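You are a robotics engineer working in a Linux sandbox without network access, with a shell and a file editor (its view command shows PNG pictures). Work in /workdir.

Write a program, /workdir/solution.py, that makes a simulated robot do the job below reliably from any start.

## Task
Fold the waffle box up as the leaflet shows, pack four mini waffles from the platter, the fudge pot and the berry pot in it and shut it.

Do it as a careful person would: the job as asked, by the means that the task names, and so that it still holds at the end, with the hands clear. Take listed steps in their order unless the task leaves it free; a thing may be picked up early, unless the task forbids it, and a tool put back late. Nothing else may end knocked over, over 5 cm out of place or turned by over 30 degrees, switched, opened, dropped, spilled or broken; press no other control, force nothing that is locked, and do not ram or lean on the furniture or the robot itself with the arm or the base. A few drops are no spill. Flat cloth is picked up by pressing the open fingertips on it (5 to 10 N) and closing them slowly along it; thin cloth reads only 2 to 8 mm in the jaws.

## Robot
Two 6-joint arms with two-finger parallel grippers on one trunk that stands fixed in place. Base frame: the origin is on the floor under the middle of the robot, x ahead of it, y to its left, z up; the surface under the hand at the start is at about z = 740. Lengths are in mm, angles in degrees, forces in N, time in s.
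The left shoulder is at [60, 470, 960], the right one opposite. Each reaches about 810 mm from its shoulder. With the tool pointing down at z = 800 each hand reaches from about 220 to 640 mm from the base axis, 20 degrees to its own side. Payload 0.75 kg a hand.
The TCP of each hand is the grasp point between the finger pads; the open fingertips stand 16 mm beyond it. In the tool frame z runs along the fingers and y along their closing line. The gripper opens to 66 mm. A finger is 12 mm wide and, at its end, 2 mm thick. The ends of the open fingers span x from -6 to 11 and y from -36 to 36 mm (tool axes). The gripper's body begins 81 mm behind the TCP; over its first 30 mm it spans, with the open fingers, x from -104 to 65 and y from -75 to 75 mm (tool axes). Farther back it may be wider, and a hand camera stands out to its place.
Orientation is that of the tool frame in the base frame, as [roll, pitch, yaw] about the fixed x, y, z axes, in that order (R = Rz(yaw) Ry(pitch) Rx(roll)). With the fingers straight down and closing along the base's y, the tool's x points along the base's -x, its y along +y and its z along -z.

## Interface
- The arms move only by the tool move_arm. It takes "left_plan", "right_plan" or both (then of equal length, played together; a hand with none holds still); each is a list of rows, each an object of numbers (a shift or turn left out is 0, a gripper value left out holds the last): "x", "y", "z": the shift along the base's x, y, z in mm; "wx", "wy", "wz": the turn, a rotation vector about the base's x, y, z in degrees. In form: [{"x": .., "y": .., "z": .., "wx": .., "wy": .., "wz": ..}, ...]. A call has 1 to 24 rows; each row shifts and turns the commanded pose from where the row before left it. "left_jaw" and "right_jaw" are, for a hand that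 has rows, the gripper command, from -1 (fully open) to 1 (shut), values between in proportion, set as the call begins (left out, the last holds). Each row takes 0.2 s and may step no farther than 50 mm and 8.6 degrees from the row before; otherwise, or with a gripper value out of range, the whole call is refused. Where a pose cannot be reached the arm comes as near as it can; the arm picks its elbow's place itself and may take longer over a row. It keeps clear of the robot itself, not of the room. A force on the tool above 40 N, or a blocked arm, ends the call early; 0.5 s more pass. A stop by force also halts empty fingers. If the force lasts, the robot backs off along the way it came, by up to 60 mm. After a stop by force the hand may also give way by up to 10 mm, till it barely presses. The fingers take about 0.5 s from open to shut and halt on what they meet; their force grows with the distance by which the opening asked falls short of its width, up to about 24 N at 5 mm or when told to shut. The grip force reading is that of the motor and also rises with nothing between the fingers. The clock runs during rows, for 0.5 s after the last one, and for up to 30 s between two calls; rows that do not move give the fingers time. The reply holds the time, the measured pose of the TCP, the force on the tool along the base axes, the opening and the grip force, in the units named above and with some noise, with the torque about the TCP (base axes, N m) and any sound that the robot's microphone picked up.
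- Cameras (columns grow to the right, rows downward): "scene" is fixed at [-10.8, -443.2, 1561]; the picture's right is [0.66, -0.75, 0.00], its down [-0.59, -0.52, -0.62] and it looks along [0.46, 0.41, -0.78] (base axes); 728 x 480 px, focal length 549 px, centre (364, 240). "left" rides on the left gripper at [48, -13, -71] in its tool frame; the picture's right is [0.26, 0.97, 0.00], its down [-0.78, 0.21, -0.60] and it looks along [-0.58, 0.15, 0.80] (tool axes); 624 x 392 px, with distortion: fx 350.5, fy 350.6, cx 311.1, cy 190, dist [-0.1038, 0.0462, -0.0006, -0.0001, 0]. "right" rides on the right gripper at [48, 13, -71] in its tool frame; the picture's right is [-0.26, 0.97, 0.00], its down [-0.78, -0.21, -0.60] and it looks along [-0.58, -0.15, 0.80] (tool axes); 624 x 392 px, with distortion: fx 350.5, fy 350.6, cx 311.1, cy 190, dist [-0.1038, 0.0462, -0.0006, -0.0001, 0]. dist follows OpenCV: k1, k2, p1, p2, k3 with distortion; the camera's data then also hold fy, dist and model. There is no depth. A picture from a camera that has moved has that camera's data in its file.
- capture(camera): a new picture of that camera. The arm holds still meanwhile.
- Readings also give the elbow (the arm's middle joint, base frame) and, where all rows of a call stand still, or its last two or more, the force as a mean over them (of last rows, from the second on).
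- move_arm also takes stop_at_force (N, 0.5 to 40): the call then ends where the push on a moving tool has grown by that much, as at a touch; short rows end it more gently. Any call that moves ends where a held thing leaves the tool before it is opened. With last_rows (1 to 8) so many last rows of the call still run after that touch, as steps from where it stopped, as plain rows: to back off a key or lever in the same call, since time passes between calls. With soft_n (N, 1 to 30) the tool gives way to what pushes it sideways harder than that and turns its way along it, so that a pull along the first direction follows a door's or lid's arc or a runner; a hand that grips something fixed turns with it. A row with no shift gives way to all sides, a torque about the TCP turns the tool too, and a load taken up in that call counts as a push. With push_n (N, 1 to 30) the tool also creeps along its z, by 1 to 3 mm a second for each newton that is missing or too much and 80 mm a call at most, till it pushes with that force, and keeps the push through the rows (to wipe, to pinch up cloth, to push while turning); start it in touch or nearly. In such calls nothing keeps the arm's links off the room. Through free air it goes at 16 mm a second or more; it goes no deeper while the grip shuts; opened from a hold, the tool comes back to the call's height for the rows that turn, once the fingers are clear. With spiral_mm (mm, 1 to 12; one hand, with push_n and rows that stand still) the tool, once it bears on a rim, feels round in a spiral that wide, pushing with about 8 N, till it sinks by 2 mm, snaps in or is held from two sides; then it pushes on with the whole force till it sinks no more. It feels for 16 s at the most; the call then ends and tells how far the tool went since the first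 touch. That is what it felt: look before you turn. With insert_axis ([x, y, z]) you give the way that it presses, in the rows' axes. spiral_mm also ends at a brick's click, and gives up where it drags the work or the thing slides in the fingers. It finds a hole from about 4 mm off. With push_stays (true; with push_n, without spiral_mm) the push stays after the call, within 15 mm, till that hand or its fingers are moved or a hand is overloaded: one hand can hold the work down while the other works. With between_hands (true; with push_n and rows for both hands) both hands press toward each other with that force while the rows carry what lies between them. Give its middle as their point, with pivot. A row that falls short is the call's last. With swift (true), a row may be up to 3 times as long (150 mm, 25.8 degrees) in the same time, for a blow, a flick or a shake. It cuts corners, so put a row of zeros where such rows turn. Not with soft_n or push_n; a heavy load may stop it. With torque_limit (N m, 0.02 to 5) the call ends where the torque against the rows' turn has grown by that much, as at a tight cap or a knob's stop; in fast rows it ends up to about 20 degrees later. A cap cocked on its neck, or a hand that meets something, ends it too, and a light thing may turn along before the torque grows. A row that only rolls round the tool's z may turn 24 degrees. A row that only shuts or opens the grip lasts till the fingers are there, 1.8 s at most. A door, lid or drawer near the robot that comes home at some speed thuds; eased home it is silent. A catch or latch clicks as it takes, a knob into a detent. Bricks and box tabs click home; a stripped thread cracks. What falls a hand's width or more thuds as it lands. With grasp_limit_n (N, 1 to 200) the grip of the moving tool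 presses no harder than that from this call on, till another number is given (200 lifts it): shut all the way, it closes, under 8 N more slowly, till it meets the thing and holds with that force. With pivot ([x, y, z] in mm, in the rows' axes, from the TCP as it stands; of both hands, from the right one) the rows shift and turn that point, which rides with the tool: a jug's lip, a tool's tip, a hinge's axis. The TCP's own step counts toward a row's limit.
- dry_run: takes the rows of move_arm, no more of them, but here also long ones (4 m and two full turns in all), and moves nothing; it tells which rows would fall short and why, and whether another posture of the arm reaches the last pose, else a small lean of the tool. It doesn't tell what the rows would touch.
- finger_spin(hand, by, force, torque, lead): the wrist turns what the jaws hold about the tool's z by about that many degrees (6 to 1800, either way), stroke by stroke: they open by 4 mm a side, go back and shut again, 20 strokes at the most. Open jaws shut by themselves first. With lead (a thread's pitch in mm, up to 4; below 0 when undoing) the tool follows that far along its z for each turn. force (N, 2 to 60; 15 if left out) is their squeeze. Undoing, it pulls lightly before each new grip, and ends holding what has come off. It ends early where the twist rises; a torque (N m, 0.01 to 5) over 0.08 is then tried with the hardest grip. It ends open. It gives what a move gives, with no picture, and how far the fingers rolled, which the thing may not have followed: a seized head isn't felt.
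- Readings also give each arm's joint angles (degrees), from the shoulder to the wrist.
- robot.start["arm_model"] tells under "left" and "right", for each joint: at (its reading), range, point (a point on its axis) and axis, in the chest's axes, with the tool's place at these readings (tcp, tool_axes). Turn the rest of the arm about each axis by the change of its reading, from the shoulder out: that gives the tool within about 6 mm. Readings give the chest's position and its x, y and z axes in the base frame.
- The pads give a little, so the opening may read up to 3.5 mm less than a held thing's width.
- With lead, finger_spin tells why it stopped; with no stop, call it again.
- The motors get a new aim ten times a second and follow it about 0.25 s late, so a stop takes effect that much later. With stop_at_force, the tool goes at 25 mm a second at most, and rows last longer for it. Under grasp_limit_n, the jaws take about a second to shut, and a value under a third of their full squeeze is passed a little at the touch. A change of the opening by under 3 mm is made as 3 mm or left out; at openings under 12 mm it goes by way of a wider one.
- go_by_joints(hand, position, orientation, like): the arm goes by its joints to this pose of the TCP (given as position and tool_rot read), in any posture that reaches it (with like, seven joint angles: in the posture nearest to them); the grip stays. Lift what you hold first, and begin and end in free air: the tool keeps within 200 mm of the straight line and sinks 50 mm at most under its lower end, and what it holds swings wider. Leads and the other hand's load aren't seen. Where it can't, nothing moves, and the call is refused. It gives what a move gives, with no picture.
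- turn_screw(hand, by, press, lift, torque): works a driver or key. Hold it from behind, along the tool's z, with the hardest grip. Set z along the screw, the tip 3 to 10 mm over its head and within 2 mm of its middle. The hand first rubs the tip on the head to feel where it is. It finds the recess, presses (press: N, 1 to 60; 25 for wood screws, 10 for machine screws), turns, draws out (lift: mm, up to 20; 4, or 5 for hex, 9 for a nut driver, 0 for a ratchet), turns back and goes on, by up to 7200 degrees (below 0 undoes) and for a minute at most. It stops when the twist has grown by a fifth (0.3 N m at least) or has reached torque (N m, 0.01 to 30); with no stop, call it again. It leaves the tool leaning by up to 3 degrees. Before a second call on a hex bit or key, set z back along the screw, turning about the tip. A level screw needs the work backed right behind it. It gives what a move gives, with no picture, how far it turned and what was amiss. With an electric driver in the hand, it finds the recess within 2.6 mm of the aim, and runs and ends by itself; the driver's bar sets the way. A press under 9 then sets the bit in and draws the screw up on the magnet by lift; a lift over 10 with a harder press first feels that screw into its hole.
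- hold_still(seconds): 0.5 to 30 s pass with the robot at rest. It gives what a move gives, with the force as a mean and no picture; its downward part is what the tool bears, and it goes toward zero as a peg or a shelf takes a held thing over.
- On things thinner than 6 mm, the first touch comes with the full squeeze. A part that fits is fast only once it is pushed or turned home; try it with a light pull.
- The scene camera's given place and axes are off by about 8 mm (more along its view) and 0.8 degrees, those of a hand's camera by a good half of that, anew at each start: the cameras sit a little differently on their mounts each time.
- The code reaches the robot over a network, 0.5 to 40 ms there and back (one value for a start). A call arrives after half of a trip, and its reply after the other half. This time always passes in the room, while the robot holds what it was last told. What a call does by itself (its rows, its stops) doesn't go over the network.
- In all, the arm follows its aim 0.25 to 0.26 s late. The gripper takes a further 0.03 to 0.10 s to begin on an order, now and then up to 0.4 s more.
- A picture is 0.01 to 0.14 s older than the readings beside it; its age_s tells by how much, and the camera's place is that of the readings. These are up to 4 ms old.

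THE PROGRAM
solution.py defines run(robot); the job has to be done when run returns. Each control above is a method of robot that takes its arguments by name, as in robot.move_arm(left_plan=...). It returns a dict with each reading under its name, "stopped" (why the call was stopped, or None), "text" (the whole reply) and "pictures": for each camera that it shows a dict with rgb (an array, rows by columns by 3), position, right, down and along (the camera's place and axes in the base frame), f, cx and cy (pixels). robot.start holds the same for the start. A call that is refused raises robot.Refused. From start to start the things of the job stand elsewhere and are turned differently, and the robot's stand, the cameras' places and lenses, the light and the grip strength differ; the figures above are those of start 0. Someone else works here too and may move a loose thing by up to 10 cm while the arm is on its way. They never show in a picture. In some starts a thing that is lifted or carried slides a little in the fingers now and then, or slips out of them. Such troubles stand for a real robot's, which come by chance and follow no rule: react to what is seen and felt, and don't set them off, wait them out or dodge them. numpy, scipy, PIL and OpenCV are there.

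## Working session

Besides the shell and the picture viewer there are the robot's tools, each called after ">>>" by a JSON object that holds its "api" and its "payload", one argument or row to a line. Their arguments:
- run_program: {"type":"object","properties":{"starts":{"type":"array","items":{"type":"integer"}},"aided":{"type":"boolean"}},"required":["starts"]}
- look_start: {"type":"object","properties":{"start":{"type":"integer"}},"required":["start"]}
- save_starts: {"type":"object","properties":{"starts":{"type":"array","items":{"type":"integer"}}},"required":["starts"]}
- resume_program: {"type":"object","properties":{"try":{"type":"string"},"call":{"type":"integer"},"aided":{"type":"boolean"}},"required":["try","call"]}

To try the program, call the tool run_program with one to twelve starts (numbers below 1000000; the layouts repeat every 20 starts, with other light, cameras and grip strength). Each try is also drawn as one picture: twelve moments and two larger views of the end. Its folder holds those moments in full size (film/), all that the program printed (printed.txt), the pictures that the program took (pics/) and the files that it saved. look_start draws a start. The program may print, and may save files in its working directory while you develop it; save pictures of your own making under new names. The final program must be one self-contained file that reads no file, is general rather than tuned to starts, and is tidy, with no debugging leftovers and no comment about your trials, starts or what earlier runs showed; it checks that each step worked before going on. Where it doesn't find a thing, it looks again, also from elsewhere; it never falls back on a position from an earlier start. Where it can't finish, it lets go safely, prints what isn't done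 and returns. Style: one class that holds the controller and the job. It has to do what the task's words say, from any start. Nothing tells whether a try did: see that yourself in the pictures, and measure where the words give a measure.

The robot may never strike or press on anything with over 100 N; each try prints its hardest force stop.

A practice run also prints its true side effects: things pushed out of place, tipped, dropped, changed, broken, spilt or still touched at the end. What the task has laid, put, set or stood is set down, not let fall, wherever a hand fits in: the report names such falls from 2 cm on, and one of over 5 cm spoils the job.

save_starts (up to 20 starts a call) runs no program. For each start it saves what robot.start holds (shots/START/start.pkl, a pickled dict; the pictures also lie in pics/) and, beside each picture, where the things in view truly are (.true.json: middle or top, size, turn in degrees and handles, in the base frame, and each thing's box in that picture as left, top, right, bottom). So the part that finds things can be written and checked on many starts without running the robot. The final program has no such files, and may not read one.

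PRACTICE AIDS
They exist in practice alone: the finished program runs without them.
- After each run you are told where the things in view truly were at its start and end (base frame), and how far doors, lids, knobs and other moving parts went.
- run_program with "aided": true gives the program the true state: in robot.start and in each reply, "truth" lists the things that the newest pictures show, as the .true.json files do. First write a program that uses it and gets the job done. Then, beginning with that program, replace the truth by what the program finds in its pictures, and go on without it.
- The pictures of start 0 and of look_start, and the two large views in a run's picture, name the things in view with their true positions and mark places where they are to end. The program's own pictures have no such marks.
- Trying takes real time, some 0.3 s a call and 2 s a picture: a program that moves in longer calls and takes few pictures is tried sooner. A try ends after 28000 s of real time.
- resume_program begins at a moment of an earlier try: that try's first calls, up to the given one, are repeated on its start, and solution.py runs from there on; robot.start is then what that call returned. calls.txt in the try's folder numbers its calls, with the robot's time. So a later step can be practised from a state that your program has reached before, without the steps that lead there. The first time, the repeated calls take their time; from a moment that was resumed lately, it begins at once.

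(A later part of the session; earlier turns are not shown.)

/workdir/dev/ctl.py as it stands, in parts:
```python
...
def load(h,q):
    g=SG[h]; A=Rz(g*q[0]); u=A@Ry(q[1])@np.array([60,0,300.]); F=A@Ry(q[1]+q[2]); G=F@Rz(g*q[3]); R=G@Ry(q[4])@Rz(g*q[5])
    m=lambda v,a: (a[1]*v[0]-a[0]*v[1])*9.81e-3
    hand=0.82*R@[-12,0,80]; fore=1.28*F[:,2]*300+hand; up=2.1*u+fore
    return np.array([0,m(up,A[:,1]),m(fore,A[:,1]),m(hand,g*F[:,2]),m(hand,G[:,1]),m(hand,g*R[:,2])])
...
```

```bash
cd /workdir; cat dev/fit.py dev/boxmodel.py dev/cam.py dev/t3.py dev/mont.py; ls shots | head -50; ls shots/0 shots/0/pics; ls runs/082_start3 runs/082_start3/pics
```

```text
import numpy as np, cv2, pickle
from lib import *
from cam import project
from scipy.ndimage import map_coordinates
HALF=[(0,-202.6),(32,-202.6),(34,-205.6),(66,-205.6),(68,-202.6),(86,-202.6),(88.8,-154.4),None,(95.4,-152.4),(130.3,-152.4),(140.6,-132.5),(140.6,-93.2),None,(142.5,-93.2),(142.5,93.2),None,(140.6,93.2),(140.6,132.5),(130.3,152.4),(95.4,152.4),None,(97.7,157.8),(107.7,165),(116.3,175.4),(130,201.7),(130,307.2),(87.3,323.7),None,(82.3,331),(70.4,374),(0,374)]
def outline(half=HALF,step=4):
    P=[];N=[];I=[]
    for i,(a,b) in enumerate(zip(half,half[1:])):
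        if a is None or b is None: continue
        a=np.array(a,float); b=np.array(b,float); L=np.linalg.norm(b-a)
        if L<6: continue
        n=max(1,int((L-3)/step)); t=(b-a)/L
        for k in range(n):
            f=(1.5+(L-3)*(k+.5)/n)/L
            p=a+(b-a)*f
            for m in (1,-1):
                P.append((m*p[0],p[1],0)); N.append((m*t[1],-t[0],0)); I.append((i,f))
    return np.array(P),np.array(N),np.array(I)
def maps(rgb):
    f=cv2.GaussianBlur(rgb.astype(np.float32),(0,0),0.7); s=f.sum(2)+1
    c=(f[...,0]-f[...,1])/s; v=s/3
    bright=v>70
    green=bright&(c<-0.04); card=bright&((f[...,0]-f[...,2])/s>0.07)&(c>0)
    cg=np.median(c[green]) if green.sum()>50 else -0.1; cc=np.median(c[card]) if card.sum()>50 else 0.05
    return (c-cg)/(cc-cg), v/np.median(v[card|green])
def search(M,uv,nn,reach):
    k,v=M; t=np.arange(-reach-3,reach+3.01,0.5 if reach<8 else 1.); st=t[1]-t[0]; m=int(3/st)
    Q=uv[:,None,:]+t[None,:,None]*nn[:,None,:]
    ok=(Q[...,0]>=1)&(Q[...,0]<k.shape[1]-2)&(Q[...,1]>=1)&(Q[...,1]<k.shape[0]-2)
    Qf=Q.astype(np.float32)
    K=cv2.remap(k,Qf[...,0],Qf[...,1],cv2.INTER_LINEAR); V=cv2.remap(v,Qf[...,0],Qf[...,1],cv2.INTER_LINEAR)
    i=np.arange(m,len(t)-m-1)
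    a,b=K[:,i-m],K[:,i+1+m]
    good=(K[:,i]>=0.5)&(K[:,i+1]<0.5)&(a>0.75)&(a<1.7)&(b<0.35)&ok[:,i-m]&ok[:,i+1+m]&(V[:,i-m]>0.55)&(V[:,i+1+m]>0.5)
    pos=t[i]+st*(K[:,i]-0.5)/np.where(good,K[:,i]-K[:,i+1],1)
    j=np.argmin(np.where(good,np.abs(pos),1e9),1); r=np.arange(len(uv))
    return pos[r,j],good[r,j]
def moved(c,x):
    Q=rv(x[3:]); d=dict(c); d['position']=c['position']+x[:3]
    for k in ('right','down','along'): d[k]=Q@c[k]
    return d
def observe(c,M,P,N,reach):
    P=P.copy(); P[:,2]=np.where(((c['position']-P)*N).sum(1)>0,740,743)
    d=P-c['position']; z=d@c['along']; vis=(z>20)&(np.hypot(d@c['right'],d@c['down'])<1.25*z)
    idx=np.nonzero(vis)[0]; P=P[idx]; N=N[idx]; T=np.cross([0,0,1.],N)
    uv=project(c,P); t=project(c,P+T)-uv; t/=np.linalg.norm(t,axis=1)[:,None]; nn=np.c_[t[:,1],-t[:,0]]
    nn*=np.sign(((project(c,P+N)-uv)*nn).sum(1))[:,None]
    off,ok=search(M,uv,nn,reach)
    return P[ok],(uv+off[:,None]*nn)[ok],nn[ok],idx[ok]
def fitcam(c,P,N,sig=(15,15,15,4,4,4)):
    M=maps(c['rgb']); x=np.zeros(6); sig=np.array(sig,float)
    for reach in (45,35,25,15,8,5,3,3):
        p,uv,nn,idx=observe(moved(c,x),M,P,N,reach)
        f=lambda x:((project(moved(c,x),p)-uv)*nn).sum(1)
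        for it in range(3):
            r=f(x); J=np.stack([(f(x+e*1e-2)-r)/1e-2 for e in np.eye(6)],1)
            s=max(0.5,reach/5); w=1/(1+(r/s)**2)/s**2/4
            H=J.T@(J*w[:,None])+np.diag(1/sig**2); x=x-np.linalg.solve(H,J.T@(w*r)+x/sig**2)
    r=f(x)
    return x,np.linalg.inv(H),r,(p,uv,nn,idx)
import numpy as np
from scipy.spatial.transform import Rotation as Rot
# panel: parent, hinge point (flat, mid-plane), hinge axis, polygon (flat)
def mirror(poly): return [(-x,y) for x,y in poly][::-1]
side=[(91.7,-93.2),(143.2,-93.2),(143.2,93.2),(91.7,93.2)]
fear=[(95.4,-93.2),(95.4,-152.5),(131,-152.5),(141,-133),(141,-93.2)]
bear=[(x,-y) for x,y in fear][::-1]
wing=[(87.3,154),(97,158),(107,165),(116,175),(130.4,201),(130.4,308),(87.3,323)]
PANELS={
 'floor':(None,None,None,[(-91.7,-96.7),(91.7,-96.7),(91.7,96.7),(-91.7,96.7)]),
 'right side':('floor',(91.7,0),(0,-1),side),
 'left side':('floor',(-91.7,0),(0,1),mirror(side)),
 'right front ear':('right side',(118,-93.2),(-1,0),fear),
 'left front ear':('left side',(-118,-93.2),(-1,0),mirror(fear)),
 'right back ear':('right side',(118,93.2),(1,0),bear),
 'left back ear':('left side',(-118,93.2),(1,0),mirror(bear)),
 'front wall':('floor',(0,-96.7),(-1,0),[(-93,-96.7),(-93,-147.6),(93,-147.6),(93,-96.7)]),
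 'wall top':('front wall',(0,-147.6),(-1,0),[(-89,-147.6),(-89,-154.4),(89,-154.4),(89,-147.6)]),
 'inner wall':('wall top',(0,-154.4),(-1,0),[(-89,-154.4),(-86.3,-204.5),(-68,-204.5),(-66,-207.5),(-34,-207.5),(-32,-204.5),(32,-204.5),(34,-207.5),(66,-207.5),(68,-204.5),(86.3,-204.5),(89,-154.4)]),
 'back wall':('floor',(0,96.7),(1,0),[(-91.5,96.7),(91.5,96.7),(91.5,147.8),(-91.5,147.8)]),
 'lid':('back wall',(0,147.8),(1,0),[(-87.3,147.8),(87.3,147.8),(87.3,330.6),(-87.3,330.6)]),
 'lid flap':('lid',(0,330.6),(1,0),[(-83,330.6),(83,330.6),(71,374),(-71,374)]),
 'right lid wing':('lid',(87.3,240),(0,-1),wing),
 'left lid wing':('lid',(-87.3,240),(0,1),mirror(wing)),
}
def frames(ctr,yaw,ang={},R0=None):
    T={}
    for n,(par,hp,ax,poly) in PANELS.items():
        if par is None:
            T[n]=(Rot.from_euler('z',yaw,degrees=True).as_matrix() if R0 is None else R0,np.array([ctr[0],ctr[1],741.5 if len(ctr)<3 else ctr[2]]))
        else:
            R,t=T[par]; h=np.array([*hp,0.]); Q=Rot.from_rotvec(np.radians(ang.get(n,0))*np.array([*ax,0.])).as_matrix()
            T[n]=(R@Q,t+R@(h-Q@h))
    return T
def polys(ctr,yaw,ang={},dz=1.5):
    T=frames(ctr,yaw,ang)
    return {n:np.array([[x,y,dz] for x,y in PANELS[n][3]])@T[n][0].T+T[n][1] for n in T}
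def draw(c,ps,project,col=(255,0,0),im=None):
    import cv2
    im=c['rgb'].copy() if im is None else im
    for n,P in ps.items():
        Q=np.concatenate([np.linspace(P[i],P[(i+1)%len(P)],12) for i in range(len(P))])
        d=Q-c['position']; z=d@c['along']; ok=(z>20)&(np.hypot(d@c['right'],d@c['down'])<1.3*z)
        uv=project(c,Q)
        for i in range(len(Q)-1):
            if ok[i] and ok[i+1]: cv2.line(im,tuple(np.round(uv[i]*16).astype(int)),tuple(np.round(uv[i+1]*16).astype(int)),col,1,cv2.LINE_AA,4)
    return im
import numpy as np, json, cv2
from PIL import Image
def load(path):
    d=json.load(open(path[:-4]+'.json'))
    for k in ('position','right','down','along','dist'):
        if k in d: d[k]=np.array(d[k],float)
    d['rgb']=np.array(Image.open(path).convert('RGB'))
    return d
def project(c,P):
    P=np.asarray(P,float)-c['position']
    z=P@c['along']; x=P@c['right']/z; y=P@c['down']/z
    if 'dist' in c:
        k1,k2,p1,p2,k3=c['dist']; r2=x*x+y*y; g=1+k1*r2+k2*r2*r2+k3*r2**3
        x,y=x*g+2*p1*x*y+p2*(r2+2*x*x), y*g+p1*(r2+2*y*y)+2*p2*x*y
    return np.stack([c['cx']+c['f']*x,c['cy']+c.get('fy',c['f'])*y],-1)
def rectify(c,ctr,yaw,z,xr,yr,s):
    # rows: box x descending ; cols: box y descending
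    xs=np.arange(xr[1],xr[0],-1/s); ys=np.arange(yr[1],yr[0],-1/s)
    X,Y=np.meshgrid(xs,ys,indexing='ij'); a=np.radians(yaw)
    P=np.stack([ctr[0]+X*np.cos(a)-Y*np.sin(a),ctr[1]+X*np.sin(a)+Y*np.cos(a),np.full_like(X,z)],-1)
    uv=project(c,P).astype(np.float32)
    return cv2.remap(c['rgb'],uv[...,0],uv[...,1],cv2.INTER_CUBIC)
def rays(c,uv):
    uv=np.atleast_2d(np.array(uv,float))
    K=np.array([[c['f'],0,c['cx']],[0,c.get('fy',c['f']),c['cy']],[0,0,1]])
    n=cv2.undistortPoints(uv[:,None,:],K,np.array(c.get('dist',np.zeros(5)),float))[:,0]
    return n[:,:1]*c['right']+n[:,1:]*c['down']+c['along']
def plane_view(c,o,ex,ey,xr,yr,s):
    X,Y=np.meshgrid(np.arange(xr[0],xr[1],1/s),np.arange(yr[1],yr[0],-1/s))
    uv=project(c,o+X[...,None]*ex+Y[...,None]*ey).astype(np.float32)
    im=cv2.remap(c['rgb'],uv[...,0],uv[...,1],cv2.INTER_CUBIC)
    im=(255*(im/255.)**0.55).astype(np.uint8)
    for x in range(int(np.ceil(xr[0]/10))*10,xr[1],10):
        r=int((x-xr[0])*s); im[:,r]=im[:,r]*0.6+np.array([100,0,0]); cv2.putText(im,str(x),(r,12),0,0.35,(255,0,0))
    for y in range(int(np.ceil(yr[0]/10))*10+10,yr[1],10):
        r=int((yr[1]-y)*s); im[r]=im[r]*0.6+np.array([100,0,0]); cv2.putText(im,str(y),(0,r),0,0.35,(255,0,0))
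    return im
import sys; sys.path.insert(0,'/workdir/dev')
from fit import *
exec(open('/workdir/dev/t2.py').read().split('for run in out:')[0].split("from scipy.optimize import least_squares")[1])
from scipy import sparse
P0,N0,I=outline(); nseg=len(HALF)
rows=[];rhs=[]; runs=list(out)
# params: per run 3 (blank) + per arm 12 ; flex 6 ; bias 1 ; segs 2*nseg
NP=2*(3+24)+6+1+2*nseg; blocks=[]
for ri,run in enumerate(runs):
  L=pickle.load(open(f'/workdir/runs/{run}/log.pkl','rb')); yaw=(-14,1)[ri]
  for k,h,x,C,e,(p,uv,nn,idx) in out[run]:
    if h=='scene': continue
    c,r=L[k][1],L[k][2]; q=np.delete(np.array(r[h+'_joint angles']),2); pp=np.array(r[h+'_position']); R=R_of(r[h+'_tool_rot']); q=ik(h,pp,R,q)
    blocks.append((ri,h,c,q,pp,R,grav(h,q),p,uv,nn,idx,N0[idx]@Rz(yaw).T))
def camera(b,th):
    ri,h,c,q,pp,R,g=b[:7]; o=ri*27+3+12*(h=='right'); t=th[o:o+12]
    p1,R1=fk(h,q+t[:6]+th[54:60]*g); p0,R0=fk(h,q); p1=p1+pp-p0
    d=dict(c); d['position']=p1+R1@(R.T@(c['position']-pp)+t[6:9]); Q=R1@rv(t[9:])@R.T
    for k in ('right','down','along'): d[k]=Q@c[k]
    return d
def res(b,th):
    ri=b[0]; p,uv,nn,idx,N=b[7:]; i=I[idx,0].astype(int); f=I[idx,1]
    p=p+N*(th[61+2*i]*(1-f)+th[62+2*i]*f)[:,None]; w=th[ri*27:ri*27+3]
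    p=(p-[475,56,0])@Rz(w[2]).T+[475+w[0],56+w[1],0]
    return ((project(camera(b,th),p)-uv)*nn).sum(1)+th[60]
prior=np.r_[([.3,.3,.3]+([3]*6+[4]*3+[.6]*3)*2)*2,[.01,.01,.1,1,1,.01],1,[2]*(2*nseg)]
th=np.zeros(NP)
for it in range(6):
    H=np.diag(1/prior**2); g=th/prior**2; E=[]
    for b in blocks:
        r=res(b,th); E.append(r); o=b[0]*27; cols=list(range(o,o+3))+list(range(o+3+12*(b[1]=='right'),o+15+12*(b[1]=='right')))+list(range(54,61))+[61+2*i+j for i in set(I[b[10],0].astype(int)) for j in (0,1)]
        J=np.zeros((len(r),NP))
        for cc in cols:
            t=th.copy(); t[cc]+=1e-2; J[:,cc]=(res(b,t)-r)/1e-2
        s=[20,5,1,.5,.3,.3][it]; w=1/(1+(r/s)**2)/s**2/4; H+=J.T@(J*w[:,None]); g+=J.T@(w*r)
    th-=np.linalg.solve(H,g); print(it,np.median(np.abs(np.concatenate(E))))
for ri in (0,1): print(th[ri*27:ri*27+3],'\n',th[ri*27+3:ri*27+15],'\n',th[ri*27+15:ri*27+27])
print('flex',th[54:60],'bias',th[60])
for i in sorted(set(I[:,0].astype(int))): print(HALF[i],HALF[i+1],th[61+2*i:63+2*i])
pickle.dump(th,open('/tmp/th.pkl','wb'))
import sys
from PIL import Image, ImageDraw
def mont(files,out,cols=2,scale=1.0):
    import os
    if os.path.exists(out): os.remove(out)
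    ims=[Image.open(f).convert('RGB') for f in files]
    w=max(i.width for i in ims); h=max(i.height for i in ims)
    w,h=int(w*scale),int(h*scale)
    W=Image.new('RGB',(w*cols,h*((len(ims)+cols-1)//cols)))
    for k,(i,f) in enumerate(zip(ims,files)):
        i=i.resize((int(i.width*scale),int(i.height*scale)),Image.LANCZOS)
        ImageDraw.Draw(i).text((3,3),f.split('/')[-1][:-4],fill=(255,0,0))
        W.paste(i,((k%cols)*w,(k//cols)*h))
    W.save(out)
if __name__=='__main__':
    mont(sys.argv[3:],'/tmp/m.png',int(sys.argv[1]),float(sys.argv[2]))
0
1
10
11
12
13
14
15
16
17
18
19
2
20
21
22
23
24
25
26
27
28
29
3
30
31
4
5
6
7
8
9
shots/0:
pics
start.pkl

shots/0/pics:
000_left.json
000_left.png
000_left.true.json
000_right.json
000_right.png
000_right.true.json
000_scene.json
000_scene.png
000_scene.true.json
runs/082_start3:
calls.txt
film
film.png
pics
printed.txt
solution.py

runs/082_start3/pics:
520_scene.json
520_scene.png
522_left.json
522_left.png
523_right.json
523_right.png
524_scene.json
524_scene.png
528_left.json
528_left.png
529_right.json
529_right.png
530_scene.json
530_scene.png
539_left.json
539_left.png
540_right.json
540_right.png
541_scene.json
541_scene.png
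543_left.json
543_left.png
544_right.json
544_right.png
545_scene.json
545_scene.png
547_left.json
547_left.png
548_right.json
548_right.png
549_scene.json
549_scene.png
551_left.json
551_left.png
552_right.json
552_right.png
553_scene.json
553_scene.png
558_left.json
558_left.png
559_right.json
559_right.png
560_scene.json
560_scene.png
562_left.json
562_left.png
563_right.json
563_right.png
564_scene.json
564_scene.png
569_left.json
569_left.png
570_right.json
570_right.png
571_scene.json
571_scene.png
574_left.json
574_left.png
575_right.json
575_right.png
576_scene.json
576_scene.png
581_left.json
581_left.png
582_right.json
582_right.png
583_scene.json
583_scene.png
```

```bash
cd /workdir; for n in 033 034 035 036; do d=$(ls -d runs/${n}_*); echo "=== $d"; tail -n +2 $d/solution.py | grep -v '^from\|^import\|^sys'; cat $d/printed.txt | head -50; done; cat runs/037_start3/printed.txt | head -40; python3 dev/mont.py 2 1 shots/0/pics/000_scene.png shots/0/pics/000_left.png shots/0/pics/000_right.png runs/082_start3/pics/583_scene.png
```

```text
=== runs/033_start3
def run(robot):
    d=Exp(robot,'/workdir/marks/f032.pkl',157); h='left'
    d.move(left=(None,None),F={h:(0,0,0)},left_jaw=-1,rows=4); d.up(h,100)
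    d.jmove(left=((570,230,900),point(-15,22,0))); d.cap(h)
    d.jmove(left=((330,200,880),point(0,0,0))); d.sync(cams=['scene'])
    d.hold('right',30,-20,d.pt(80,35,0),20)
    R=d.pt(-70,20,0); at=np.array([0,0,16]); d.at[h]=at
    def P(th,r=38): a=np.radians(th); return d.W(-91.7-r*np.cos(a)-9*np.sin(a)*(th<140),45,1.5+r*np.sin(a)+3*(th>100))-R@at,R
    d.jmove(left=(P(50)[0]+[0,0,60],R),left_jaw=1); d.move(left=P(50))
    for th in (90,110,130,150,165,180):
        a=np.radians(th); d.move(left=P(th),v=5,F={h:d.V(np.sin(a),0,np.cos(a))*7}); d.rep(h,th,['scene'])
    d.press(h,20); d.rep(h,'flat',['scene'])
    for T in (0,10,30,30):
        if T:
            for th in (90,110,130,150,165,180):
                a=np.radians(th); d.move(left=P(th),v=5,F={h:d.V(np.sin(a),0,np.cos(a))*7})
            d.press(h,20); d.robot.hold_still(seconds=T)
        for th in (165,150,130,110,90,60):
            a=np.radians(th); d.move(left=P(th),v=8,F={h:d.V(np.sin(a),0,np.cos(a))*(th-60)/20})
        d.rep(h,f'rest after {T}',['scene'])
    d.mark('g')
    d.save()
   (array([401.9,  58. ,  -7.7]), 0) N=76
90 l t 295.4 [-92.3  49.2  39.1] [-92.3  49.2  39.1] F [-4  2  1] gap 0.0 18.5   (array([402.4,  58.4,  -7.3]), 0) N=96
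110 l t 296.6 [-83.4  49.5  38.3] [-83.4  49.5  38.3] F [-6  1  1] gap 0.0 18.7   (array([402.4,  58.4,  -7.3]), 0) N=107
130 l t 297.8 [-70.9  49.5  32.3] [-70.9  49.5  32.3] F [-5  3  2] gap 0.0 18.6   (array([402.4,  58.4,  -7.3]), 0) N=127
150 l t 299.1 [-63.6  49.   24. ] [-63.6  49.   24. ] F [-14  11  22] gap 0.0 18.6   (array([402.4,  58. ,  -7.5]), 0) N=144 Nfe=-18
165 l t 300.1 [-60.   48.7  20. ] [-60.   48.7  20. ] F [-16  13  30] gap 0.0 17.7   (array([402.8,  57.2,  -7.7]), 0) N=153 Nfe=-46
  NOTE stopped in row 2 (left hand) the force on the tool passed its limit at 45 N (the readings are from after the stop); the commanded pose is now the measured one
180 l t 301.2 [-56.8  47.5  17.1] [-56.8  47.5  17.1] F [0 1 7] gap 0.0 18.8   (array([405. ,  56. ,  -7.4]), 0) N=159 Nfe=-75
flat l t 302.5 [-57.2  47.7  15.7] [-57.2  47.7  15.7] F [-1  1 31] gap 0.0 19.4   (array([405. ,  56. ,  -7.4]), 0) N=161 Nfe=-76
rest after 0 l t 308.4 [-121.6   48.    28.9] [-121.6   48.    28.9] F [ 4 -3 -2] gap 0.0 19.1   (array([407.2,  55. ,  -7.4]), 0) N=91 Nfe=-39
rest after 10 l t 323.3 [-102.5   40.1   58.5] [-102.5   40.1   58.5] F [ 2 -3 -2] gap 0.0 18.4   (array([452.4,  46. ,  -9.3]), 0) N=91 Nbe=-39 Nfe=-39
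rest after 30 l t 367.9 [-103.5   39.8   57.9] [-103.5   39.8   57.9] F [ 3 -2 -2] gap 0.0 18.5   (array([455.6,  43.8,  -9.8]), 0) N=91 Nbe=-39 Nfe=-39
rest after 30 l t 412.5 [-103.6   38.1   58.3] [-103.6   38.1   58.3] F [ 3 -3 -2] gap 0.0 18.7   (array([457.8,  41.6, -10.6]), 0) N=91 Nbe=-39 Nfe=-39
MARK g033 call 235
=== runs/034_start3
def run(robot):
    d=Exp(robot,'/workdir/marks/f032.pkl',157); h='left'
    d.sync(cams=['scene'])
    def P(th,r):
        R=Rz(d.pose[2])@Ry(th-90)@axes([0,0,-1],[1,0,0])
        return d.W(-91.7,55,1.5)-R@np.array([1.5,0,16+r]),R
    def test(A,T,r=22):
        d.move(left=P(90,r),left_jaw=0.7,F={h:(0,0,0)},rows=3); d.jaw(h,0); d.press(h,5)
        d.move(left=[P(a,r) for a in np.linspace(90,A,8)[1:]],w=4); d.rep(h,f'bent{A}',['scene'])
        for k in range(T//30): d.robot.hold_still(seconds=30)
        d.move(left=[P(a,r) for a in np.linspace(A,90,8)[1:]],w=4)
        d.move(left=P(90,r),left_jaw=-1,F={h:(0,0,0)},rows=4)
        d.move(left=P(90,60)); d.sync(f'rest {T}',cams=['scene'])
    test(135,60); test(135,120); test(142,0); test(142,60)
    d.mark('h')
    d.up(h,100)
    for p in ((560,170,960),(560,100,960)):
        d.jmove(left=(p,point(-20,45,0))); d.cap(h)
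    d.save()
   (array([402.2,  58.2,  -7.5]), 0) N=90
bent135 l t 282.2 [-76.7  55.5  15. ] [-78.1  55.5  16.4] F [-5  2  7] gap 2.0 26.5   (array([401.4,  57.8,  -8.1]), 0) N=135
  rest 60 (array([401.2,  57.8,  -8.1]), 0) N=81
bent135 l t 355.7 [-77.2  57.   11.8] [-77.2  57.   11.8] F [-5  4  1] gap 0.0 20.1   (array([399.6,  57.8,  -8.2]), 0) N=66
  rest 120 (array([369.2,  61.8,  -8.1]), 0) N=66
bent142 l t 490.3 [-76.4  57.9   9.4] [-76.4  57.9   9.4] F [-5  4  2] gap 0.0 20.2   (array([368.2,  61.8,  -8.1]), 0) N=66
  rest 0 (array([338.6,  66. ,  -7.4]), 0) N=65
bent142 l t 502.7 [-76.   58.2   9.7] [-76.   58.2   9.7] F [-4  3  2] gap 0.0 18.2   (array([338. ,  66.2,  -7.5]), 0) N=65
  rest 60 (array([309.4,  70.4,  -7. ]), 0) N=65
MARK h034 call 202
=== runs/035_start3
def run(robot):
    d=Exp(robot); h='left'; cams=['left','scene']
    o,out,flip=(-91.7,20),180,True
    d.raise_panel(h,o,out,51,flip,'N',cams)
    r=d.rise(h,o,out,51,flip,24,'N',cams)
    d.mark('a')
    d.press(h,4)
    d.move(left=[d.bendpose(o,out,flip,a,r) for a in np.linspace(90,135,8)[1:]],w=4); d.rep(h,'bent',cams)
    d.save()
N sq0 l t 14.7 [-85.2  18.7   3.3] [-143.4   18.3    0.9] F [-6  3 24] gap 58.3 9.8   (array([469.6,  55.5, -14.3]), 0) 
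N tilt0 l t 19.0 [-85.   18.3   4.1] [-136.    18.1   27.1] F [-5  3 21] gap 56.0 8.5   (array([469.6,  55.3, -14.4]), 0) N=31
  N back0 (array([472. ,  54.7, -14.3]), 0) N=12
N sq1 l t 27.6 [-88.   20.1   3.4] [-142.2   19.9    1.4] F [-8  5 24] gap 54.2 12.4   (array([469.1,  55.3, -14.7]), 0) N=12
Traceback (most recent call last):
  File "solution.py", line 6, in run
    d.raise_panel(h,o,out,51,flip,'N',cams)
    ~~~~~~~~~~~~~^^^^^^^^^^^^^^^^^^^^^^^^^^
  File "/workdir/dev/exp.py", line 69, in raise_panel
    s.move(**{h:[P(dd,3,a,g) for a in np.linspace(a0,A,9)[1:]]},w=2.5); s.rep(h,f'{tag} tilt{c}',cams)
    ~~~~~~^^^^^^^^^^^^^^^^^^^^^^^^^^^^^^^^^^^^^^^^^^^^^^^^^^^^^^^^^^^^
  File "/workdir/dev/ctl.py", line 84, in move
    if margin(q)<1: raise RuntimeError(f'{h} unreachable {p0+d*k/n} {q}')
                    ^^^^^^^^^^^^^^^^^^^^^^^^^^^^^^^^^^^^^^^^^^^^^^^^^^^^^
RuntimeError: left unreachable [381.5  96.8 771.9] [ 42.7  70.   34.1  17.2 108.  -61. ]
=== runs/036_start3
def run(robot):
    d=Exp(robot); h='left'; cams=['left','scene']
    o,out,flip=(-91.7,70),180,True
    d.raise_panel(h,o,out,51,flip,'N',cams)
    r=d.rise(h,o,out,51,flip,24,'N',cams)
    d.mark('a')
    d.press(h,4)
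    d.move(left=[d.bendpose(o,out,flip,a,r) for a in np.linspace(90,135,8)[1:]],w=4); d.rep(h,'bent',cams)
    d.save()
N sq0 l t 14.6 [-84.4  70.9   3.3] [-142.1   70.6    1.1] F [-5  3 22] gap 57.7 9.7   (array([470.7,  55.4, -14.3]), 0) 
N tilt0 l t 18.4 [-84.   70.7   3.9] [-135.1   70.5   26.7] F [-4  2 22] gap 56.0 8.0   (array([470.9,  55.4, -14.4]), 0) N=31
  N back0 (array([472.9,  54.4, -14.4]), 0) N=11
N sq1 l t 27.0 [-89.1  69.3   3.1] [-142.9   69.5    1. ] F [-7  3 25] gap 53.9 15.3   (array([469.4,  55.3, -14.6]), 0) N=12
N tilt1 l t 32.9 [-88.8  69.2   3.8] [-127.5   69.5   34.3] F [-6  2 23] gap 49.3 6.4   (array([469.8,  55.3, -14.5]), 0) N=57
  NOTE stopped in row 2 (left hand) the held thing left the tool; the commanded pose is now the measured one
  N back1 (array([478.2,  53.2, -14.2]), 0) N=26
N rise l t 41.5 [-95.9  70.1   3.5] [-139.7   70.1    3.5] F [ 5 -3  0] gap 43.8 1.4   (array([473.7,  53.9, -14.4]), 0) N=27
N rise l t 42.5 [-101.8   70.6    7.8] [-137.2   70.6    7.8] F [ 4 -2 -1] gap 35.4 4.4   (array([473.4,  54.3, -14.6]), 0) N=32
N rise l t 43.5 [-105.3   70.4   12.1] [-133.4   70.3   12.1] F [ 3 -1  0] gap 28.1 4.1   (array([474.1,  53.7, -14.7]), 0) N=39
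N rise l t 44.5 [-107.1   71.3   19.8] [-127.7   71.4   19.9] F [-1  1 -3] gap 20.6 6.4   (array([474.4,  54.3, -14.6]), 1) N=47
N rise l t 45.4 [-102.    71.8   24.6] [-115.6   71.9   24.7] F [-4  3  1] gap 13.6 9.1   (array([478.9,  53.4, -15. ]), 0) N=58
N rise l t 46.9 [-90.9  69.8  30.2] [-93.5  69.8  30.2] F [-2  2  5] gap 2.6 25.9   (array([479.4,  52.3, -14.5]), 0) N=85
MARK a036 call 56
Traceback (most recent call last):
  File "solution.py", line 10, in run
    d.move(left=[d.bendpose(o,out,flip,a,r) for a in np.linspace(90,135,8)[1:]],w=4); d.rep(h,'bent',cams)
    ~~~~~~^^^^^^^^^^^^^^^^^^^^^^^^^^^^^^^^^^^^^^^^^^^^^^^^^^^^^^^^^^^^^^^^^^^^^^^^^^
  File "/workdir/dev/ctl.py", line 84, in move
    if margin(q)<1: raise RuntimeError(f'{h} unreachable {p0+d*k/n} {q}')
                    ^^^^^^^^^^^^^^^^^^^^^^^^^^^^^^^^^^^^^^^^^^^^^^^^^^^^^
RuntimeError: left unreachable [431.9 135.5 779.2] [ 36.9  77.4  17.3  14.6 117.7 -64.3]
carried l t 49.6 [-86.8  70.8  30.2] [-89.1  70.8  30.2] F [ 3 -3  0] gap 2.3 25.8   (array([388.2,  73.6,  -1.6]), 0) N=87
N bent l t 53.2 [-68.9  69.5  21.1] [-70.3  69.6  22.5] F [ 0  1 10] gap 2.0 26.0   (array([385.2,  74.4,  -0.9]), 0) N=135
  N rest (array([383.9,  74.3,  -0.6]), 0) N=81
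F sq0 l t 110.1 [144.1  70.6   1. ] [84.9 70.9  3.3] F [ 5 -2 14] gap 59.2 9.1   (array([385.6,  74. ,  -0.6]), 0) N=81
F tilt0 l t 114.4 [132.9  71.7  24.6] [86.8 71.2  4.1] F [ 3 -3 10] gap 50.5 0.0   (array([382.5,  74.3,  -0.5]), 0) F=9 N=80
  F back0 (array([381.5,  74.6,  -0.5]), 0) F=9 N=80
F sq1 l t 122.1 [142.3  68.3   1.7] [91.  68.3  3.4] F [ 7 -4 12] gap 51.3 9.0   (array([382. ,  74.6,  -0.5]), 0) F=10 N=80
F tilt1 l t 127.5 [126.1  70.6  34.5] [87.4 70.   4.5] F [ 4 -2 12] gap 49.0 3.3   (array([379.3,  75.6,   0.2]), 0) F=52 N=80
  F back1 (array([377. ,  76.4,   0.3]), 0) F=21
F rise l t 133.8 [139.3  69.7   4.3] [95.5 69.2  4.3] F [-4  3  6] gap 43.8 3.4
F rise l t 134.9 [136.5  68.5   9. ] [101.4  68.4   9.2] F [ 6 -4 -2] gap 35.1 1.1
F rise l t 135.9 [131.1  70.1  11.7] [102.1  69.8  11.9] F [ 7 -4 -1] gap 29.0 4.9
F rise l t 136.8 [123.5  70.1  18.4] [102.9  69.9  18.6] F [ 7 -5 -1] gap 20.6 8.5
F rise l t 137.8 [110.5  70.3  25.6] [96.9 70.2 25.7] F [ 6 -4  1] gap 13.6 13.2
F rise l t 139.2 [96.3 69.1 33.7] [89.9 69.  33.7] F [ 7 -4  3] gap 6.4 16.0
   (array([364.5,  77.3,   0.1]), 0) F=70 N=80
F bent l t 142.6 [69.  63.2 24.2] [67.1 63.2 22.3] F [-1 -2 10] gap 2.6 5.9   (array([374.6,  72.2,   0.6]), 0) F=135 N=80
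  F rest (array([374.4,  75.4,   0.3]), 0) F=82 N=80
MARK a037 call 119
   (array([374.4,  75.2,   0.1]), 0) N=80 F=82
Ffe 45 r t 201.8 [  77.3 -131.2   24.6] [  77.3 -131.2   24.6] F [ 6  4 -2] gap 0.0 20.5   (array([374.4,  75.4,   0.3]), 0) Ffe=38 F=93 N=80
Ffe 90 r t 203.8 [ 53.9 -96.4  24.7] [ 53.9 -96.4  24.7] F [-3 -5  1] gap 0.0 20.8   (array([374.4,  75.4,   0.3]), 0) Ffe=98 F=91 N=80
Ffe 137 r t 205.8 [ 67.4 -68.9  24.7] [ 67.4 -68.9  24.7] F [-4 -5  1] gap 0.0 19.8   (array([374.4,  75.4,   0.3]), 0) Ffe=136 F=77 N=80
  Ffe rest (array([374.2,  75.6,   0.3]), 0) Ffe=82 N=80 F=77
Nfe 45 r t 246.7 [ -75.9 -129.2   23.7] [ -75.9 -129.2   23.7] F [-11 -16  12] gap 0.0 20.0   (array([374.2,  76. ,   0.4]), 1) Nfe=30 fw=-4 top=3 N=100 F=77
  NOTE stopped in row 7 (left hand) the force on the tool passed its limit at 45 N (the readings are from after the stop); the commanded pose is now the measured one
Nfe 90 r t 248.9 [ -54.3 -115.7   22.1] [ -54.3 -115.7   22.1] F [2 1 0] gap 0.0 20.2   (array([402.2,  98. ,   5. ]), 0) Nfe=18 N=91 F=77
Nfe 137 r t 251.3 [-70.9 -66.7  20.8] [-70.9 -66.7  20.8] F [-2 -4  1] gap 0.0 20.2   (array([411.8, 112. ,   7. ]), 0) Nfe=14 N=81 F=77
  Nfe rest (array([414.2, 112. ,   7.4]), 0) N=81 Nfe=14 F=77 Ffe=81
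MARK b037 call 157
```

View /tmp/m.png

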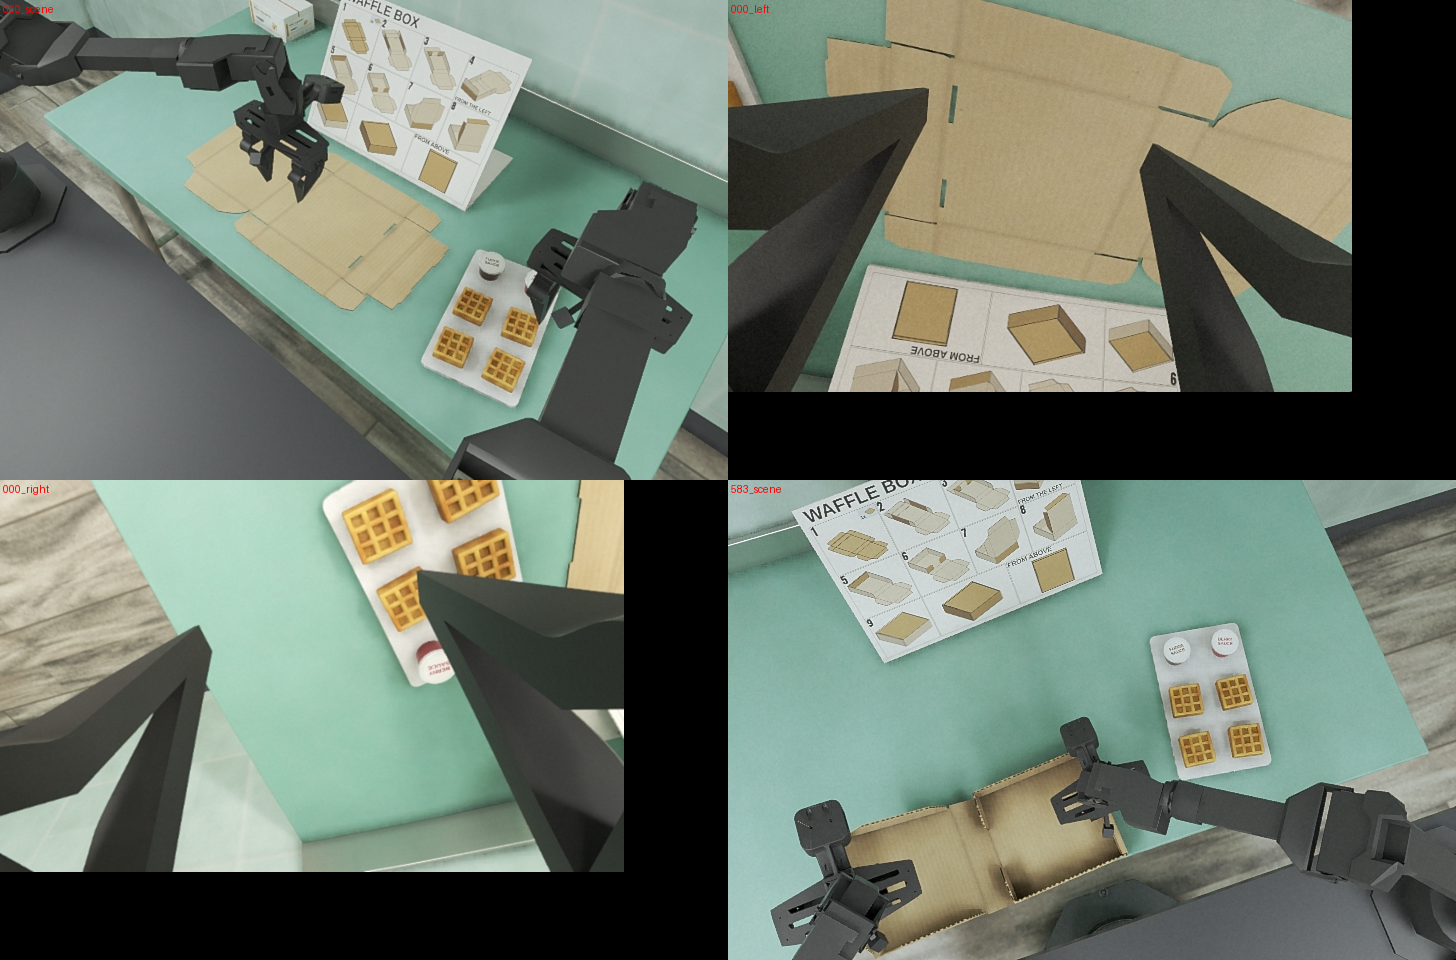

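```bash
cd /workdir; python3 dev/mont.py 5 0.5 $(for i in $(seq 0 19); do echo shots/$i/pics/000_scene.png; done); python3 - <<'E'
import json,numpy as np
for i in range(20):
    d=json.load(open(f'/workdir/shots/{i}/pics/000_scene.json')); print(i,np.round(d['position']),np.round(d['along'],2),round(d['f']))
print(json.load(open('/workdir/runs/082_start3/pics/583_scene.json')))
E
ls runs/082_start3/pics/*.true* 2>/dev/null | head -3; ls runs/*/log.pkl | head -80; cat shots/3/pics/000_scene.true.json | head -c 2500
```

```text
0 [ -11. -443. 1561.] [ 0.46  0.41 -0.78] 549
1 [ 134.  154. 1786.] [ 0.27 -0.23 -0.94] 562
2 [ 229.   39. 1851.] [ 0.19 -0.1  -0.98] 608
3 [ 248.   12. 1823.] [ 0.24 -0.08 -0.97] 647
4 [  78. -952. 1607.] [ 0.29  0.73 -0.62] 659
5 [  82. -131. 1750.] [ 0.3   0.05 -0.95] 583
6 [ 154.   64. 1756.] [ 0.29 -0.14 -0.95] 629
7 [ 216.  176. 1804.] [ 0.15 -0.21 -0.97] 424
8 [ 241.  273. 1794.] [ 0.16 -0.27 -0.95] 468
9 [  60.   -4. 1760.] [ 0.36 -0.06 -0.93] 638
10 [ 291.  279. 1776.] [ 0.11 -0.3  -0.95] 474
11 [ 148.  -66. 1767.] [ 0.24  0.03 -0.97] 532
12 [ 236.    2. 1843.] [ 0.22 -0.06 -0.97] 598
13 [ 191.  271. 1775.] [ 0.24 -0.28 -0.93] 457
14 [ 220.  -52. 1849.] [ 0.23  0.01 -0.97] 628
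15 [ 235. -106. 1821.] [ 0.13  0.05 -0.99] 467
16 [ 173. -111. 1796.] [ 0.24  0.09 -0.97] 511
17 [ 293.  -14. 1834.] [ 0.17 -0.04 -0.98] 565
18 [ 294.   26. 1770.] [ 0.17 -0.11 -0.98] 575
19 [ 222.  283. 1739.] [ 0.19 -0.31 -0.93] 478
{'position': [247.5, 11.6, 1823.0], 'right': [-0.3084, -0.9513, 0.0], 'down': [-0.9209, 0.2985, -0.2507], 'along': [0.2385, -0.0773, -0.9681], 'f': 647.0, 'cx': 364.0, 'cy': 240.0, 'age_s': 0.095}
runs/003_start3/log.pkl
runs/004_start3/log.pkl
runs/005_start3/log.pkl
runs/006_start0/log.pkl
runs/006_start3/log.pkl
runs/009_start3/log.pkl
runs/010_start3/log.pkl
runs/011_start3/log.pkl
runs/012_start3/log.pkl
runs/013_start3/log.pkl
runs/015_start3/log.pkl
runs/016_start3/log.pkl
runs/017_start3/log.pkl
runs/018_start3/log.pkl
runs/019_start3/log.pkl
runs/020_start3/log.pkl
runs/022_start3/log.pkl
runs/025_start3/log.pkl
runs/026_start3/log.pkl
runs/027_start3/log.pkl
runs/028_start3/log.pkl
runs/029_start3/log.pkl
runs/030_start3/log.pkl
runs/031_start3/log.pkl
runs/032_start3/log.pkl
runs/033_start3/log.pkl
runs/034_start3/log.pkl
runs/037_start3/log.pkl
runs/039_start3/log.pkl
runs/040_start3/log.pkl
runs/042_start3/log.pkl
{"time_s": 0.0, "things": [{"name": "waffle box", "centre": [473.0, 55.0, 741.0], "size": [183.0, 193.0, 3.0], "yaw": -14.0, "tilt": 0, "foot_top_z": [740.0, 743.0], "box": [241, 225, 360, 341]}, {"name": "mini waffle", "centre": [399.0, -221.0, 758.0], "size": [52.0, 52.0, 20.0], "yaw": -96.0, "tilt": 0, "foot_top_z": [748.0, 768.0], "box": [450, 251, 488, 288]}, {"name": "waffle box inside", "top": [473.0, 56.0, 743.0], "size": [156.0, 156.0], "yaw": -14.0}, {"name": "mini waffle", "centre": [387.0, -305.0, 758.0], "size": [52.0, 52.0, 20.0], "yaw": -101.0, "tilt": 0, "foot_top_z": [748.0, 768.0], "box": [499, 243,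 537, 278]}, {"name": "mini waffle", "centre": [472.0, -317.0, 758.0], "size": [52.0, 52.0, 20.0], "yaw": -95.0, "tilt": 0, "foot_top_z": [748.0, 768.0], "box": [487, 194, 526, 231]}, {"name": "mini waffle", "centre": [484.0, -234.0, 758.0], "size": [52.0, 52.0, 20.0], "yaw": -100.0, "tilt": 0, "foot_top_z": [748.0, 768.0], "box": [440, 203, 476, 238]}, {"name": "fudge pot", "centre": [569.0, -246.0, 764.0], "size": [46.0, 46.0, 32.0], "yaw": -89.0, "tilt": 0, "foot_top_z": [748.0, 780.0], "box": [436, 157, 463, 186]}, {"name": "berry pot", "centre": [557.0, -329.0, 764.0], "size": [46.0, 46.0, 32.0], "yaw": -109.0, "tilt": 0, "foot_top_z": [748.0, 780.0], "box": [483, 149, 511, 178]}, {"name": "waffle box left side", "centre": [359.0, 84.0, 741.0], "moves": "turns", "axis": [0.25, 0.97, 0.0], "pivot": [384.0, 77.0, 741.0], "now": 0.0, "shut_open": [90.0, 0.0], "box": [245, 332, 361, 365]}, {"name": "waffle box left front ear", "centre": [329.0, -35.0, 741.0], "handles": [[333.0, -60.0, 741.0]], "moves": "turns", "axis": [-0.97, 0.25, 0.0], "pivot": [336.0, -6.0, 741.0], "now": -0.0, "shut_open": [90.0, 0.0], "box": [358, 331, 396, 361]}, {"name": "platter", "centre": [477.0, -275.0, 744.0], "size": [160.0, 260.0, 8.0], "yaw": -98.0, "tilt": 0, "foot_top_z": [740.0, 748.0], "box": [422, 143, 543, 300]}, {"name": "waffle box front wall", "centre": [442.0, -64.0, 741.0], "moves": "turns", "axis": [-0.97, 0.25, 0.0], "pivot": [449.0, -39.0, 741.0], "now": -0.0, "shut_open": [90.0, 0.0], "box": [353, 222, 392, 332]}, {"name": "waffle box wall top", "centre": [435.0, -92.0, 741.0], "moves": "turns", "axis": [-0.97, 0.25, 0.0], "pivot": [436.0, -88.0, 741.0], "now": -0.0, "shut_open": [90.0, 0.0], "box": [383, 225, 395, 328]}, {"name": "waffle box inner wall", "centre": [428.0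, -119.0, 741.0], "handles": [[424.0, -136.0, 741.0]], "moves": "turns", "a
```

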